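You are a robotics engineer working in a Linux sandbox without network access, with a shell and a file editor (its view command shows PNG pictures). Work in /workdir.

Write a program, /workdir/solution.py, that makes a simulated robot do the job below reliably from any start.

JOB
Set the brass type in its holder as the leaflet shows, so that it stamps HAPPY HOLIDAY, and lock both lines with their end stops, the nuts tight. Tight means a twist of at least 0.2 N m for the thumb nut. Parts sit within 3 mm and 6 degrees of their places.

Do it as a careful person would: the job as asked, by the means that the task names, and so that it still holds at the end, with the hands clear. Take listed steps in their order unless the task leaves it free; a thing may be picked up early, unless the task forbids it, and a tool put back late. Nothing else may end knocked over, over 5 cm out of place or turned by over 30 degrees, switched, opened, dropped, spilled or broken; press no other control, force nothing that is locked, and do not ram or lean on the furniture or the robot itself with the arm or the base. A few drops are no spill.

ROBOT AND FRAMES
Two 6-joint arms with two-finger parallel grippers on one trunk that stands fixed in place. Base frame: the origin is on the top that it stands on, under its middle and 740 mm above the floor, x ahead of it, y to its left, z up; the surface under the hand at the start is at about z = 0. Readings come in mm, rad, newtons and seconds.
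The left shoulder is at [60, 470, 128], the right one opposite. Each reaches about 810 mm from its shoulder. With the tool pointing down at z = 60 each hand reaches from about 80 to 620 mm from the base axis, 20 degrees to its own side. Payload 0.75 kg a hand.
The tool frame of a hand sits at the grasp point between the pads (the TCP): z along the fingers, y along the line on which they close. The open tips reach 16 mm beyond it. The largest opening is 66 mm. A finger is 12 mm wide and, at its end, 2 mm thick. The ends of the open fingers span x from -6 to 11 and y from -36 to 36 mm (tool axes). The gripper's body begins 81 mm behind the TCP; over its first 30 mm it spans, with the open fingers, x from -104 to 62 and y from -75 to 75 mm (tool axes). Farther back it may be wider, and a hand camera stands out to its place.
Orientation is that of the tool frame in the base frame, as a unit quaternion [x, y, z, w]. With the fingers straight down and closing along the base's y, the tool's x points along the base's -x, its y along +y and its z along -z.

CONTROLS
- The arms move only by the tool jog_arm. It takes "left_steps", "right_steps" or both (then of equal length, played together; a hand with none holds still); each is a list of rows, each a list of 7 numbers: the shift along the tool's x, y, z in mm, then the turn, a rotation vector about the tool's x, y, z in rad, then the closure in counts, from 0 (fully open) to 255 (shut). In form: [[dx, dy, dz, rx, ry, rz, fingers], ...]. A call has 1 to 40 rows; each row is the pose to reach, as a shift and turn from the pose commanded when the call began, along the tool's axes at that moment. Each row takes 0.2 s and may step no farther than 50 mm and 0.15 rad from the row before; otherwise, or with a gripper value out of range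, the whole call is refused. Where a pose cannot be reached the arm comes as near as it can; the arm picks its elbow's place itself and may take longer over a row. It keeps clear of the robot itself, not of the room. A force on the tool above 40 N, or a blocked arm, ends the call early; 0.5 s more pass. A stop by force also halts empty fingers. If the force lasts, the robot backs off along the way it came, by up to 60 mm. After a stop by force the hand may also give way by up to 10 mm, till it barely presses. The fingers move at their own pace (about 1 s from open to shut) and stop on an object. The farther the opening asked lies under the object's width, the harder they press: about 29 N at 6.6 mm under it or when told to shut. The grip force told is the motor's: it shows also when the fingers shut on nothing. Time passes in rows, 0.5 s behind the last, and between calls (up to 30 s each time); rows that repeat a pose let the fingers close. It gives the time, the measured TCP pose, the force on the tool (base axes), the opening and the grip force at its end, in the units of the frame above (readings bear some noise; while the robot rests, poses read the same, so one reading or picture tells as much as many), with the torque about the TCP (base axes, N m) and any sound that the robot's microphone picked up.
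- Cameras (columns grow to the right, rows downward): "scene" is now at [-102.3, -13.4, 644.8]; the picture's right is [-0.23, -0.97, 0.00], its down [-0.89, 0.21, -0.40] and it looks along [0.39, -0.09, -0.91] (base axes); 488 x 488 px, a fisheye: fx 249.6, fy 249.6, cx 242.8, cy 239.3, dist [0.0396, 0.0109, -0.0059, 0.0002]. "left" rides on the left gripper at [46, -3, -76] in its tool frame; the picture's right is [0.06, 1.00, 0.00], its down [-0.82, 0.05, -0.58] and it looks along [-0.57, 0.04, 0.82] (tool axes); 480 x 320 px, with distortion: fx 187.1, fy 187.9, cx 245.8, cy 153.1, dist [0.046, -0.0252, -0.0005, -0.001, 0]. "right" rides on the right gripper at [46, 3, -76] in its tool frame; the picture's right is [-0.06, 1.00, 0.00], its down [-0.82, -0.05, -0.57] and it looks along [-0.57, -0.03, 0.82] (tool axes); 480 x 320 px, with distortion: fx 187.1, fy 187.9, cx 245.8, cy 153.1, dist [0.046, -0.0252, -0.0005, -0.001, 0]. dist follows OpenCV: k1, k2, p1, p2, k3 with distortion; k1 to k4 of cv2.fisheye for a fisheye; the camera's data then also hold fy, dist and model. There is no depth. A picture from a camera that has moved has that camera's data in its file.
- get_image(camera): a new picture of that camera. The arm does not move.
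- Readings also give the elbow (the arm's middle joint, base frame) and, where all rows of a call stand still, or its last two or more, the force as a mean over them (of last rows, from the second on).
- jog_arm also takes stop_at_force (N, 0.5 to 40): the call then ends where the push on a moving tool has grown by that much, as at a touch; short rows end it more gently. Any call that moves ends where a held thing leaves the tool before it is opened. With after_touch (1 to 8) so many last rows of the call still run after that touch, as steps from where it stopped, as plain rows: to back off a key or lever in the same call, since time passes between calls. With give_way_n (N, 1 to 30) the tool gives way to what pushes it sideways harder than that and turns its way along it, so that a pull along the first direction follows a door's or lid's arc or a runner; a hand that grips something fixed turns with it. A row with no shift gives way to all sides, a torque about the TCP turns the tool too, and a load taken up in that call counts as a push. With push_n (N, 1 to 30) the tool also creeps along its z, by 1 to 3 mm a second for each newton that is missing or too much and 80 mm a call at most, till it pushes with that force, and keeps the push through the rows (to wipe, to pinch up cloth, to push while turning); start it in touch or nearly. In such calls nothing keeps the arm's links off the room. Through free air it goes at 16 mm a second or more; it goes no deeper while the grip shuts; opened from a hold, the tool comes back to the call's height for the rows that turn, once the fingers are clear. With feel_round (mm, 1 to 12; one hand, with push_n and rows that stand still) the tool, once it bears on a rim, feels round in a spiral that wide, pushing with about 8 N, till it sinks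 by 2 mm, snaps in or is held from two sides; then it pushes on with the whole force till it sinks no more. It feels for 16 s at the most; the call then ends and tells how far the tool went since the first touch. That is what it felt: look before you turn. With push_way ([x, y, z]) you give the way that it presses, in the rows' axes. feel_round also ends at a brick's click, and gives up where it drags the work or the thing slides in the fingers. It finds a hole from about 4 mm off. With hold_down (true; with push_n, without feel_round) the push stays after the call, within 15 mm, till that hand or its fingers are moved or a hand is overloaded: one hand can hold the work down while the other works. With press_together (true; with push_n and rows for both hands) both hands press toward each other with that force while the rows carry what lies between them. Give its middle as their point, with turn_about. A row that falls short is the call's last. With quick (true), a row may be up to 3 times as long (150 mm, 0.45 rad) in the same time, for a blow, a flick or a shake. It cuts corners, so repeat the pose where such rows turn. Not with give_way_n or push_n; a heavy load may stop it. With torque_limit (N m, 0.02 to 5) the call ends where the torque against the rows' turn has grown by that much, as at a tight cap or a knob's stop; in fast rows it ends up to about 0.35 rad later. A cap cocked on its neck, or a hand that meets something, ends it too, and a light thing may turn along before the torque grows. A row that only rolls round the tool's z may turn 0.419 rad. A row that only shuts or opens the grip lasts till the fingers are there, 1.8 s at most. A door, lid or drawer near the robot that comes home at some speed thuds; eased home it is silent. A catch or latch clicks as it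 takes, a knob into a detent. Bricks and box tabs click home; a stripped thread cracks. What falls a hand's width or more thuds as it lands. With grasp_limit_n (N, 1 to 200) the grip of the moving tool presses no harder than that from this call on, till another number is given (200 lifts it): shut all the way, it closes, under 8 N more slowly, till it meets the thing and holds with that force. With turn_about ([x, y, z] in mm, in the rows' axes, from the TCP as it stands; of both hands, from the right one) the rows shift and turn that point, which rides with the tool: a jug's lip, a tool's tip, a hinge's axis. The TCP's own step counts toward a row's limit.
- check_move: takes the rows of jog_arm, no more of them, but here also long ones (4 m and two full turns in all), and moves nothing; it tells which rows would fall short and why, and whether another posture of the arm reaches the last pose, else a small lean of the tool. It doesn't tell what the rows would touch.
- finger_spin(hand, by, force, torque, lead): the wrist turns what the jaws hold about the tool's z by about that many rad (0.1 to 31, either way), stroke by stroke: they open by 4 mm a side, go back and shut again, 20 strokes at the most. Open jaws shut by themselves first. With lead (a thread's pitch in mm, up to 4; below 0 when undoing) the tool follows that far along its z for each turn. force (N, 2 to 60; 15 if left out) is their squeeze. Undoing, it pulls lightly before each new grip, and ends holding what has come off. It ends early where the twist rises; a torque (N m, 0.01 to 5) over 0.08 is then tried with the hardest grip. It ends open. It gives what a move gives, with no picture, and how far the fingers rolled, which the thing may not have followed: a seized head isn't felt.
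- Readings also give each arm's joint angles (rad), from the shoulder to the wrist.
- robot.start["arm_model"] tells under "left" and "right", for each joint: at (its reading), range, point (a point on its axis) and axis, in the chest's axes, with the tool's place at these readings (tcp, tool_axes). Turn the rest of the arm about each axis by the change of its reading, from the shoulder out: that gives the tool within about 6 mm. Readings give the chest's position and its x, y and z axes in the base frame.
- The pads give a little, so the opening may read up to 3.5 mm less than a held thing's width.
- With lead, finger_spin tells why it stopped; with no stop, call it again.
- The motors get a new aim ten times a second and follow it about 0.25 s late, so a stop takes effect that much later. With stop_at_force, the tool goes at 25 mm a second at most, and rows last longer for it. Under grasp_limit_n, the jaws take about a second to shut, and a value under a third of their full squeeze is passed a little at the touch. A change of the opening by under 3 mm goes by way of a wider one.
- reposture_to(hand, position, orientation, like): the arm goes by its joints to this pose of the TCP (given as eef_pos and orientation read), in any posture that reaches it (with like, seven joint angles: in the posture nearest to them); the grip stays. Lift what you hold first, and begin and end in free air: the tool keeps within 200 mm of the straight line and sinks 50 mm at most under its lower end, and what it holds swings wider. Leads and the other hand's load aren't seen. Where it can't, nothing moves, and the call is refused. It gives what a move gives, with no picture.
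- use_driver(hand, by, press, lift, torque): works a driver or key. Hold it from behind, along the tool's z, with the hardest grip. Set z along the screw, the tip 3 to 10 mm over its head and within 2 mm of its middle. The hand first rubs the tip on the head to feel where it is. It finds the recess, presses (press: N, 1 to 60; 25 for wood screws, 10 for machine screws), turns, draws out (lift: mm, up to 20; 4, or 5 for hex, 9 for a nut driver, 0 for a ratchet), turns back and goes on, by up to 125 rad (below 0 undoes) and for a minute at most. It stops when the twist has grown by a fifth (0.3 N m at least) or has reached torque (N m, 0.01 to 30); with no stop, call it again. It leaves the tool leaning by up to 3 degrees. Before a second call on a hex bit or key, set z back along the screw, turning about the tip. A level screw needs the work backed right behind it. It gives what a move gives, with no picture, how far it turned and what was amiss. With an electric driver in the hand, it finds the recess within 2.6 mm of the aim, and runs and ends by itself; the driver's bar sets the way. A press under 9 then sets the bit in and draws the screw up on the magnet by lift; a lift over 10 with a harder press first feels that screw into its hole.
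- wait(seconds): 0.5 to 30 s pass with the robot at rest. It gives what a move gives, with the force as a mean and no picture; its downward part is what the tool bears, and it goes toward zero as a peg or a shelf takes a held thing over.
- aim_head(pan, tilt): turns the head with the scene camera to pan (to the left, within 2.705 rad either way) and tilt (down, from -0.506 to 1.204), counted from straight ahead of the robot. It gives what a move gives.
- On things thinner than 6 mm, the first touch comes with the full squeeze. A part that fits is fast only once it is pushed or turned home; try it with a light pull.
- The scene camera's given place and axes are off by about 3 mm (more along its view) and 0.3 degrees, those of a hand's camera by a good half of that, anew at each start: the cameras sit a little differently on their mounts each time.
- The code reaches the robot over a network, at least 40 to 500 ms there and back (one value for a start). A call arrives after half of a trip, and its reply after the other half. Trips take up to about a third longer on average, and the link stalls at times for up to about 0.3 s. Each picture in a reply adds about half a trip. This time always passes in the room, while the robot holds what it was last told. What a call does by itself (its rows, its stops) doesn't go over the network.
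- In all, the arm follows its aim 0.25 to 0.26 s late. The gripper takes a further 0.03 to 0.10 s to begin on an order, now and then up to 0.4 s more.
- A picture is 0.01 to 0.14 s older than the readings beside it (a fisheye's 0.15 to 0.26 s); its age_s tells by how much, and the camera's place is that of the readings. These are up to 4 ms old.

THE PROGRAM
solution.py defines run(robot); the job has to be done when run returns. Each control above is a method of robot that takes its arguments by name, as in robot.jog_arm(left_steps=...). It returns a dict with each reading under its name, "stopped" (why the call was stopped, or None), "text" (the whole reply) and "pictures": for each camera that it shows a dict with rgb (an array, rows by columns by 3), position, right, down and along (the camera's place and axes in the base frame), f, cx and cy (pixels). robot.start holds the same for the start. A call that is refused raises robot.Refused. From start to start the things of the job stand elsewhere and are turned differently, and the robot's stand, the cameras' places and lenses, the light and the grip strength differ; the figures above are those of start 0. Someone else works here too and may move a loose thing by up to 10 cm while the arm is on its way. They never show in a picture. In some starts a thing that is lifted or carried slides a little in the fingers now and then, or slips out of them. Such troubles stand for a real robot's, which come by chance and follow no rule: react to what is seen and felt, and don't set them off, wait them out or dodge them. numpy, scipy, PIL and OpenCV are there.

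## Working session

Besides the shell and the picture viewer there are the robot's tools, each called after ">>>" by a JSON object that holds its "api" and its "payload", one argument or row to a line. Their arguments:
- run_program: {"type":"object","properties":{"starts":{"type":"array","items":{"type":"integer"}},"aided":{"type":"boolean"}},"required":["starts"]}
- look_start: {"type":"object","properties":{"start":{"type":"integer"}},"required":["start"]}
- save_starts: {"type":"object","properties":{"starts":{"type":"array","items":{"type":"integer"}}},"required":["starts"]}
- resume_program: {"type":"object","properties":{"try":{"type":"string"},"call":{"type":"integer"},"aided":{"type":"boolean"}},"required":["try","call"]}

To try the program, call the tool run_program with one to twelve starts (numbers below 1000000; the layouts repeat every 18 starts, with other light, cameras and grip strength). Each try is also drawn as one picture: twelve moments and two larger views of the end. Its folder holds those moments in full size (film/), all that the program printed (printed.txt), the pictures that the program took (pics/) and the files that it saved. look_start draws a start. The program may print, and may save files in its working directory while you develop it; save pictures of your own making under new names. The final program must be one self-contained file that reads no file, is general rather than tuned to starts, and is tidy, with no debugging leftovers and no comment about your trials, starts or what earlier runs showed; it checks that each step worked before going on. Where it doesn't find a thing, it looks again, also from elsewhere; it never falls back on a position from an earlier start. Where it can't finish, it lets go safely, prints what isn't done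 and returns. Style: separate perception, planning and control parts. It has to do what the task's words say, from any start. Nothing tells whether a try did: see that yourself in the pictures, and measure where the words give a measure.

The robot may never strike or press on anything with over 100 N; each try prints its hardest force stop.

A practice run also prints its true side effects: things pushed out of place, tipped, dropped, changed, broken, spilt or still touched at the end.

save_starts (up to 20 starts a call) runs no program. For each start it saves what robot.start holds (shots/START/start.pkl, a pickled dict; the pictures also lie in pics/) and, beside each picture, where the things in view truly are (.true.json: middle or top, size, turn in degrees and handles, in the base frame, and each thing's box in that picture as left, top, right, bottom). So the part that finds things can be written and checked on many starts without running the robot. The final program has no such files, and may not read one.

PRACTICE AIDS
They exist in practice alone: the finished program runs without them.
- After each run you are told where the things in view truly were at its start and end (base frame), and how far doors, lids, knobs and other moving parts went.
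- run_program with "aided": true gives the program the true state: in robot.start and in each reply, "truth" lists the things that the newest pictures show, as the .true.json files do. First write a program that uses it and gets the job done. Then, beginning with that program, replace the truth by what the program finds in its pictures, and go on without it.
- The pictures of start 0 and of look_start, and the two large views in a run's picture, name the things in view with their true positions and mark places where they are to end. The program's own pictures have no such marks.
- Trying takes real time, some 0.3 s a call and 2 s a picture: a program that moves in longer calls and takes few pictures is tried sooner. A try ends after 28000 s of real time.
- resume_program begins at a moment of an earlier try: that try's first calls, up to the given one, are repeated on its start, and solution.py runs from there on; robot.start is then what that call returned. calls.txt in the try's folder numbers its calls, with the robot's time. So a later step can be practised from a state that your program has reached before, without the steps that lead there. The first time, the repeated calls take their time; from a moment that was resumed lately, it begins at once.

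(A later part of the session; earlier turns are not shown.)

```bash
cd /workdir && cmp solution.py final_027.py && echo same && cat endv.py && python3 endv.py 027; ls; ls -d */ | head -50
```

```text
same
import sys,os,json,cv2,numpy as np
b=sys.argv[1]; tiles=[]
for r in sorted(d for d in os.listdir('runs') if d.startswith(b+'_')):
    p='runs/%s/pics'%r
    fs=sorted([f for f in os.listdir(p) if f.endswith('.png') and 'scene' not in f], key=lambda f:int(f.split('_')[0]))
    best=None
    for f in fs[-3:]:
        im=cv2.imread(p+'/'+f); s=((im[...,2].astype(int)-im[...,0]>50)&(im[...,1]>70)).sum()
        best=im if f==fs[-1] else best
    cv2.putText(best,r,(5,18),0,.6,(0,255,255),2); tiles.append(best)
while len(tiles)%3: tiles.append(np.zeros_like(tiles[0]))
cv2.imwrite('endv_%s.png'%b,np.vstack([np.hstack(tiles[i:i+3]) for i in range(0,len(tiles),3)]))
__pycache__
boxes.pkl
build.py
cal.py
cap.txt
chain.py
crop.py
det4.pkl
dev.py
e1.py
e2.py
e3.py
e4.py
e5.py
e6.py
e7.py
e8.py
e9.py
ed.py
endv.py
endv_023.png
endv_027.png
explore.py
final_023.py
final_027.py
geo.py
gl.py
hooks.py
kin.py
m.png
m1.png
mont.py
pics
pics.py
plan.json
pm.py
prog.py
runs
shots
sm.sh
solution.py
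solution_dev.py
src
src_bak1
src_bak2
src_bak3
src_bak4
src_bak5
src_bak6
src_bak7
src_bak8
st1.py
start0
t1.py
t10.py
t11.py
t12.py
t13.py
t14.py
t15.py
t16.py
t17.py
t18.py
t19.py
t2.py
t20.py
t21.py
t22.py
t23.py
t24.py
t25.py
t26.py
t27.py
t28.py
t29.py
t3.py
t30.py
t31.py
t32.py
t33.py
t34.py
t35.py
t36.py
t37.py
t38.py
t39.py
t4.py
t40.py
t41.py
t42.py
t43.py
t44.py
t45.py
t46.py
t47.py
t48.py
t49.py
t5.py
t50.py
t51.py
t52.py
t53.py
t6.py
t60.py
t61.py
t62.py
t63.py
t64.py
t65.py
t66.py
t7.py
t8.py
t9.py
text.npy
tr.sh
v
wb.png
x_check.py
x_drop.py
x_env.py
x_nut.py
__pycache__/
pics/
runs/
shots/
src/
src_bak1/
src_bak2/
src_bak3/
src_bak4/
src_bak5/
src_bak6/
src_bak7/
src_bak8/
start0/
v/
```

View /workdir/endv_027.png

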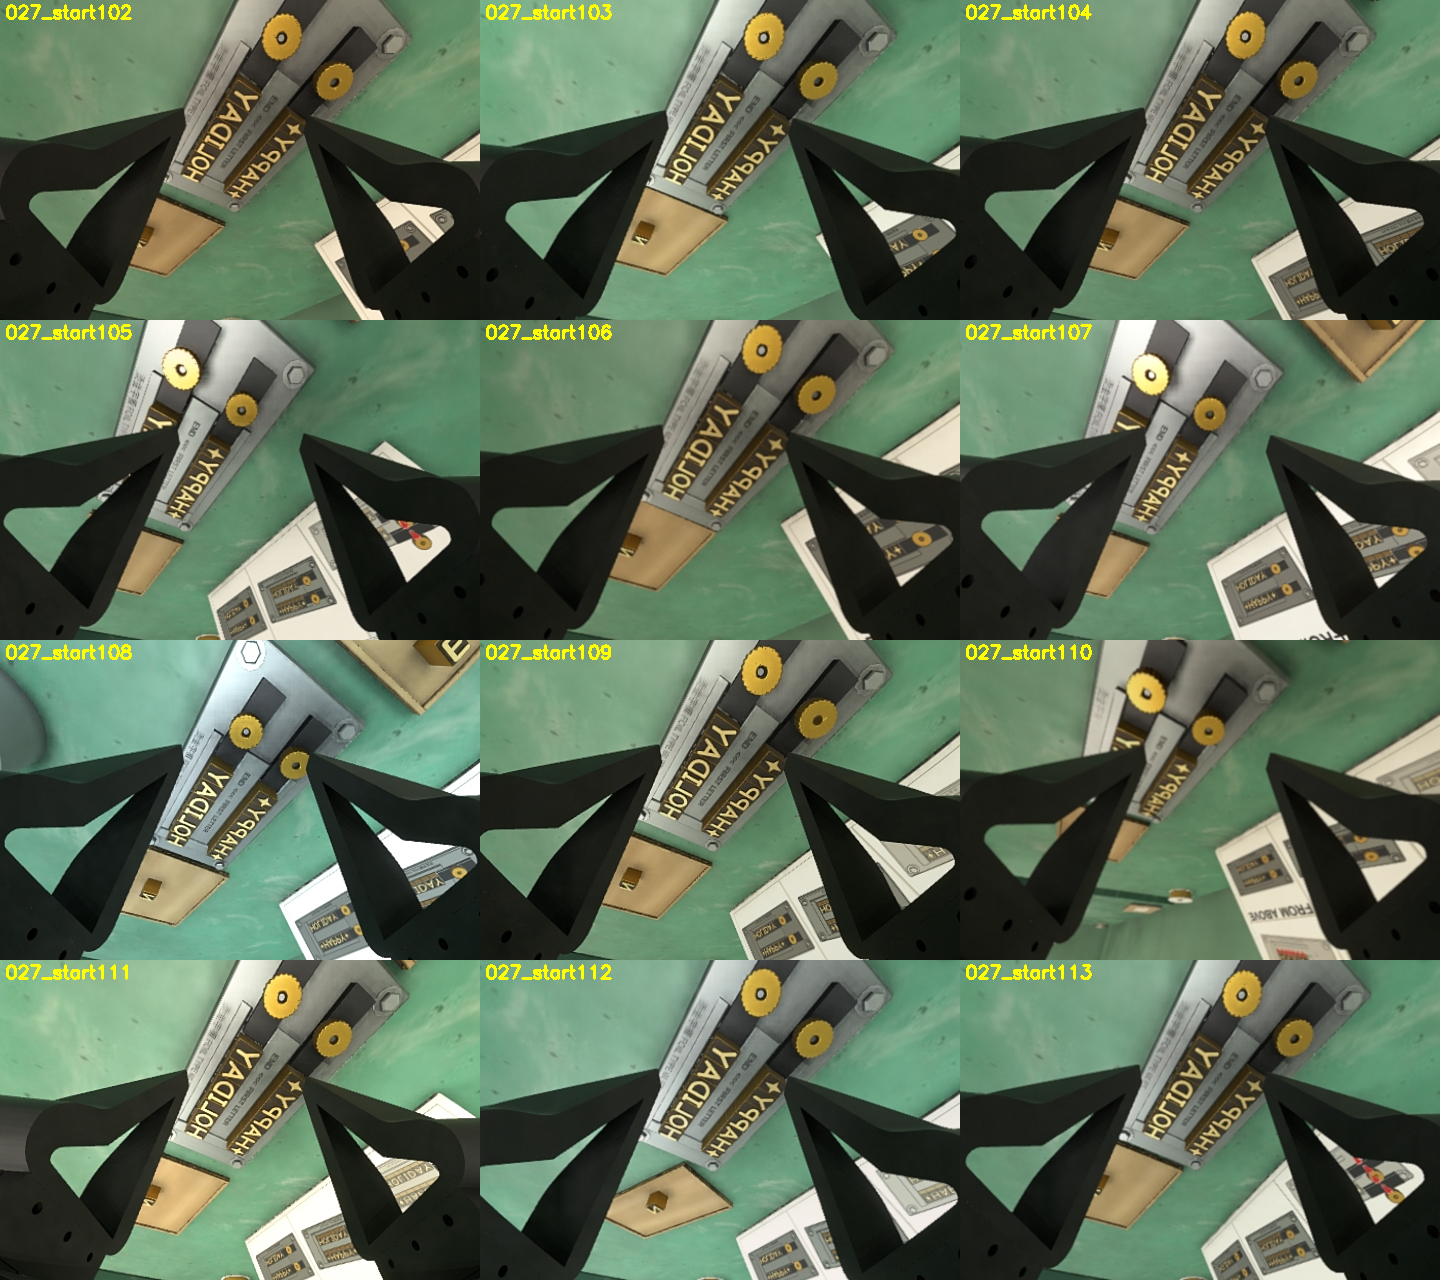

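```bash
cd /workdir && ls runs | tail -20; ls runs/027_*102* ; ls runs/027_*102*/film; cat runs/027_*102*/printed.txt
```

```text
026_start92
026_start93
026_start94
026_start95
026_start96
026_start97
026_start98
026_start99
027_start102
027_start103
027_start104
027_start105
027_start106
027_start107
027_start108
027_start109
027_start110
027_start111
027_start112
027_start113
calls.txt
film
film.png
pics
printed.txt
solution.py
00_0s.png
01_70s.png
02_143s.png
03_282s.png
04_440s.png
05_652s.png
06_960s.png
07_1182s.png
08_1454s.png
09_1885s.png
10_2322s.png
11_2711s.png
Setback: the left arm stopped: stopped in row 19 (left hand): the held thing left the tool; the commanded pose is now the measured one
Both lines are set and locked.
```

View /workdir/runs/027_start105/film.png

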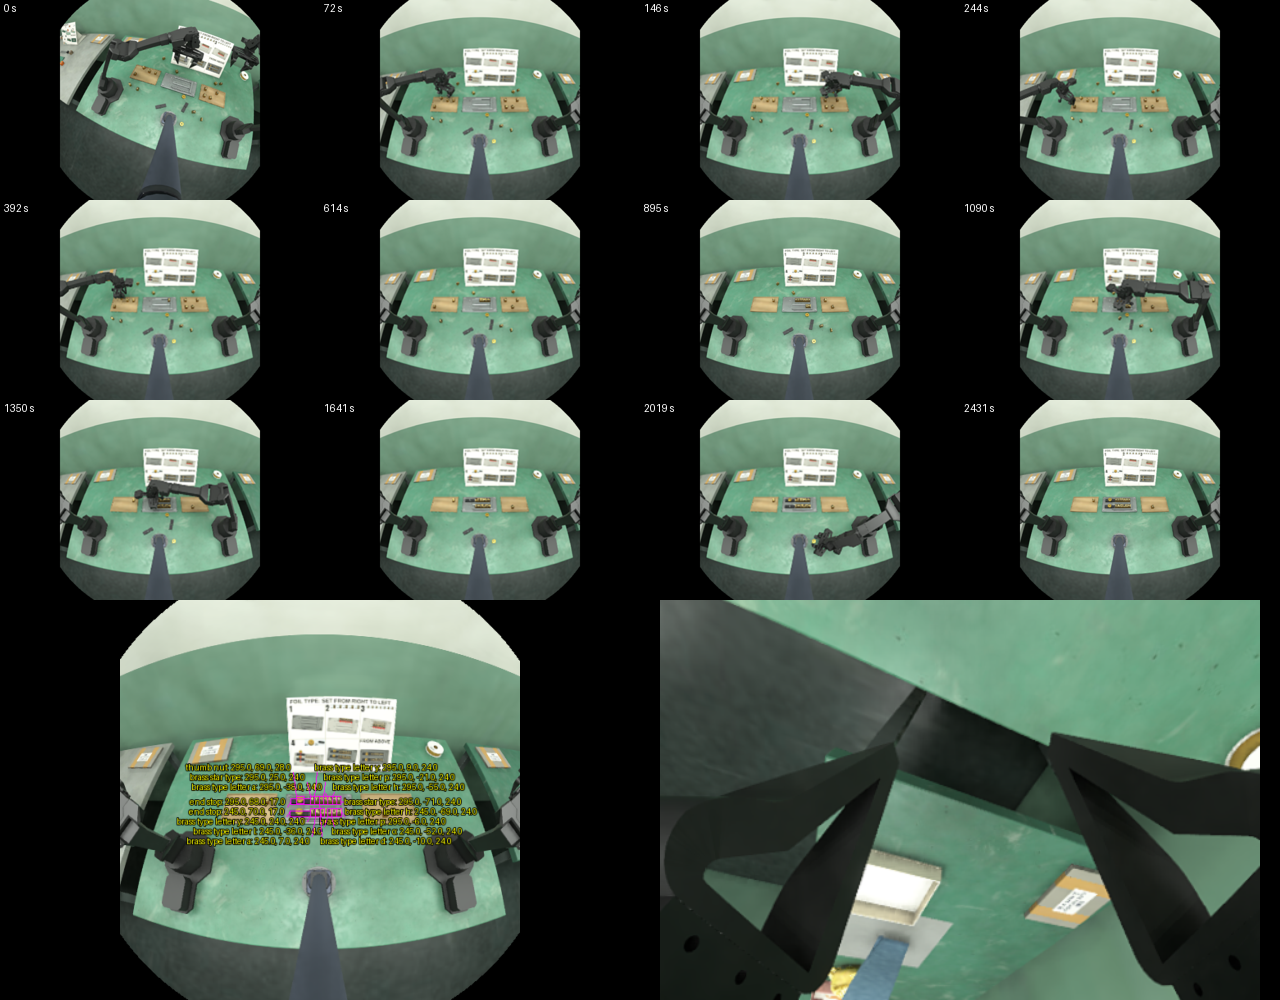

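```bash
cd /workdir && for s in 105 107 110; do ls runs/027_start$s/film | tail -3; ls runs/027_start$s/pics | grep png | sort -n | tail -8; tail -5 runs/027_start$s/calls.txt | cut -c1-220; done; for s in $(seq 102 113); do cmp runs/027_start$s/solution.py solution.py; done
```

```text
09_1641s.png
10_2019s.png
11_2431s.png
919_right.png
929_left.png
937_left.png
1017_left.png
1023_right.png
1029_left.png
1035_right.png
1041_left.png
976 2419.7 s jog_arm
977 2420.6 s jog_arm
978 2420.8 s get_image
979 2429.9 s jog_arm
980 2430.8 s jog_arm
09_1492s.png
10_1747s.png
11_2074s.png
835_left.png
841_left.png
853_left.png
921_left.png
924_right.png
927_left.png
931_right.png
934_left.png
870 2048.7 s get_image
871 2057.8 s jog_arm
872 2066.0 s jog_arm
873 2066.0 s get_image
874 2074.4 s jog_arm
09_1479s.png
10_1733s.png
11_2109s.png
720_left.png
725_left.png
735_left.png
808_left.png
811_right.png
814_left.png
817_right.png
820_left.png
755 2081.5 s get_image
756 2091.0 s jog_arm
757 2099.6 s jog_arm
758 2099.9 s get_image
759 2108.7 s jog_arm
```

```bash
cd /workdir && cat > endv2.py <<'E'
import os,cv2,numpy as np
rows=[]
for s in (105,107,110):
    p='runs/027_start%d/pics'%s
    fs=sorted([f for f in os.listdir(p) if f.endswith('.png') and 'scene' not in f], key=lambda f:int(f.split('_')[0]))[-5:-1]
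    t=[]
    for f in fs:
        im=cv2.imread(p+'/'+f); cv2.putText(im,'%d %s'%(s,f),(5,18),0,.6,(0,255,255),2); t.append(im)
    rows.append(np.hstack(t))
cv2.imwrite('endv2_027.png',np.vstack(rows))
E
python3 endv2.py
```

```text
(no output)
```

View /workdir/endv2_027.png

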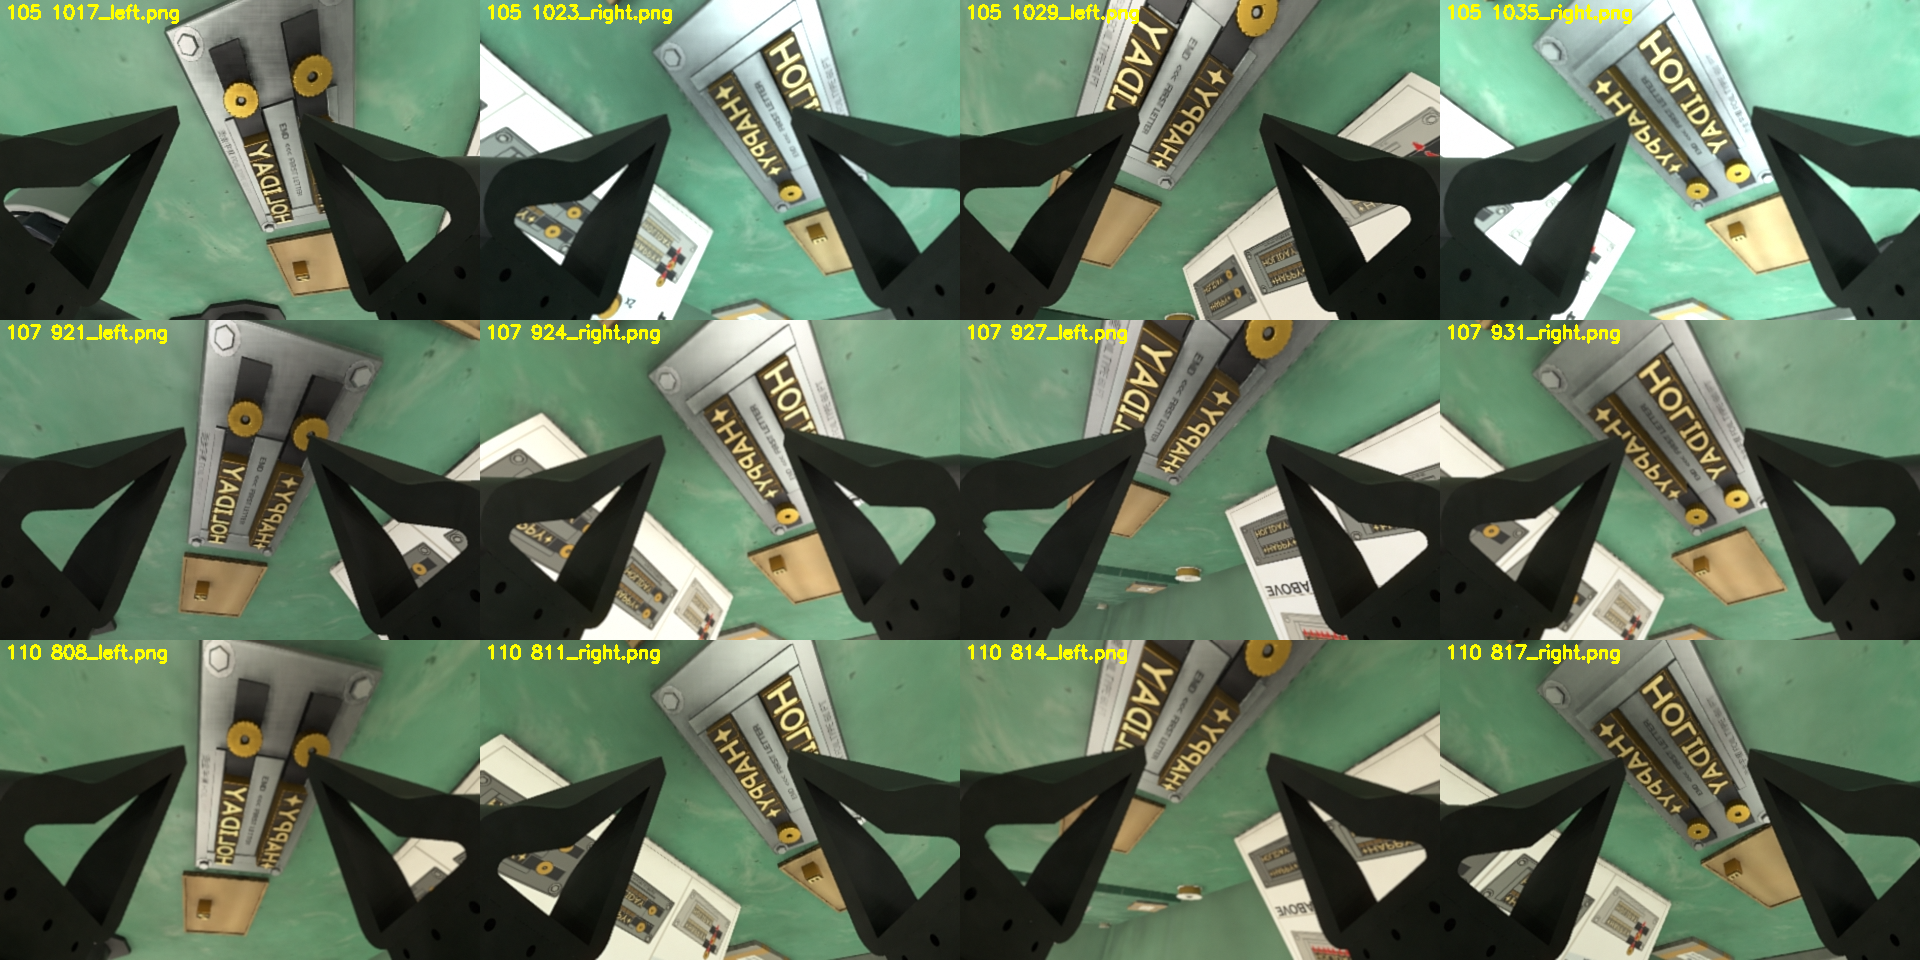

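```bash
cd /workdir && for s in $(seq 102 113); do echo "== $s"; cut -c1-150 runs/027_start$s/printed.txt; done; echo; grep -c "left the tool" runs/027_*/printed.txt | awk -F: '{n+=$2; if($2>0)k++} END{print n" drops in "k" tries"}'
```

```text
== 102
Setback: the left arm stopped: stopped in row 19 (left hand): the held thing left the tool; the commanded pose is now the measured one
Both lines are set and locked.
== 103
Setback: the left arm stopped: stopped in row 9 (left hand): the held thing left the tool; the commanded pose is now the measured one
Setback: A does not go into its place
Setback: the left arm stopped: stopped in row 8 (left hand): the held thing left the tool; the commanded pose is now the measured one
Both lines are set and locked.
== 104
Setback: the left arm stopped: stopped in row 8 (left hand): the held thing left the tool; the commanded pose is now the measured one
Setback: the left arm stopped: stopped in row 11 (left hand): the held thing left the tool; the commanded pose is now the measured one
Both lines are set and locked.
== 105
Setback: L is not between the fingers as it should be
Setback: L is not between the fingers as it should be
Setback: stop is not between the fingers as it should be
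Both lines are set and locked.
== 106
Setback: the left arm stopped: stopped in row 9 (left hand): the held thing left the tool; the commanded pose is now the measured one
Both lines are set and locked.
== 107
Setback: no route for the right hand
Both lines are set and locked.
== 108
Both lines are set and locked.
== 109
Setback: * is not between the fingers as it should be
Setback: the left arm stopped: stopped in row 20 (left hand): the held thing left the tool; the commanded pose is now the measured one
Both lines are set and locked.
== 110
Both lines are set and locked.
== 111
Setback: the right arm stopped: stopped in row 12 (right hand): the held thing left the tool; the commanded pose is now the measured one
Both lines are set and locked.
== 112
Setback: the left arm stopped: stopped in row 9 (left hand): the held thing left the tool; the commanded pose is now the measured one
Both lines are set and locked.
== 113
Setback: the left arm stopped: stopped in row 11 (left hand): the held thing left the tool; the commanded pose is now the measured one
Setback: the left arm stopped: stopped in row 8 (left hand): the held thing left the tool; the commanded pose is now the measured one
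Both lines are set and locked.

11 drops in 8 tries
```

```bash
cd /workdir && python3 -m py_compile solution.py && wc -l solution.py && grep -nE "^(import|from) " solution.py; grep -nEi "open\(|pickle|imread|imwrite|truth|np\.load|np\.save|trial|debug|start [0-9]|batch" solution.py; sed -n 1,30p solution.py
```

```text
2521 solution.py
5:import functools
6:import itertools
7:from collections import Counter, namedtuple
8:from dataclasses import dataclass, field
10:import cv2
11:import numpy as np
12:from scipy.optimize import minimize
13:from scipy.spatial.transform import Rotation
2273:    def reopen(self, index):
2286:            self.reopen(index)
2420:            self.reopen(index)
"""Sets brass type in its holder to stamp HAPPY HOLIDAY and locks both lines.

Lengths are in mm, angles in rad, poses are 4 x 4 matrices in the base frame.
"""
import functools
import itertools
from collections import Counter, namedtuple
from dataclasses import dataclass, field

import cv2
import numpy as np
from scipy.optimize import minimize
from scipy.spatial.transform import Rotation

# =============================================================================
# The job and its things
# =============================================================================

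# The holder's frame lies on the table, under the middle of the end bar's inner face. Its x
# runs along the channels toward that bar, its y away from the robot. Each line is given, as
# in the leaflet, from the bar on, with the y of its channel.
LINES = (("*HAPPY*", 25.0), ("HOLIDAY", -25.0))
PLATE_SIZE, PLATE_MIDDLE, PLATE_TOP = (242.0, 119.0), -79.0, 12.0
RAIL_LENGTH, RAIL_TOP = 130.0, 18.0
STUD_X, STUD_TOP = -146.4, 30.0
BOLT_X, BOLT_Y = (-188.5, 33.0), 48.5
TRAY_FLOOR, TRAY_RIM = 5.0, 11.0
LEAFLET_WIDTH, LEAFLET_HEIGHT, LEAFLET_LEAN = 420.0, 258.0, np.radians(30)
LEAFLET_TO_WALL = 200.0  # at the least, from its foot
BYSTANDER_HEIGHT = 100.0
```

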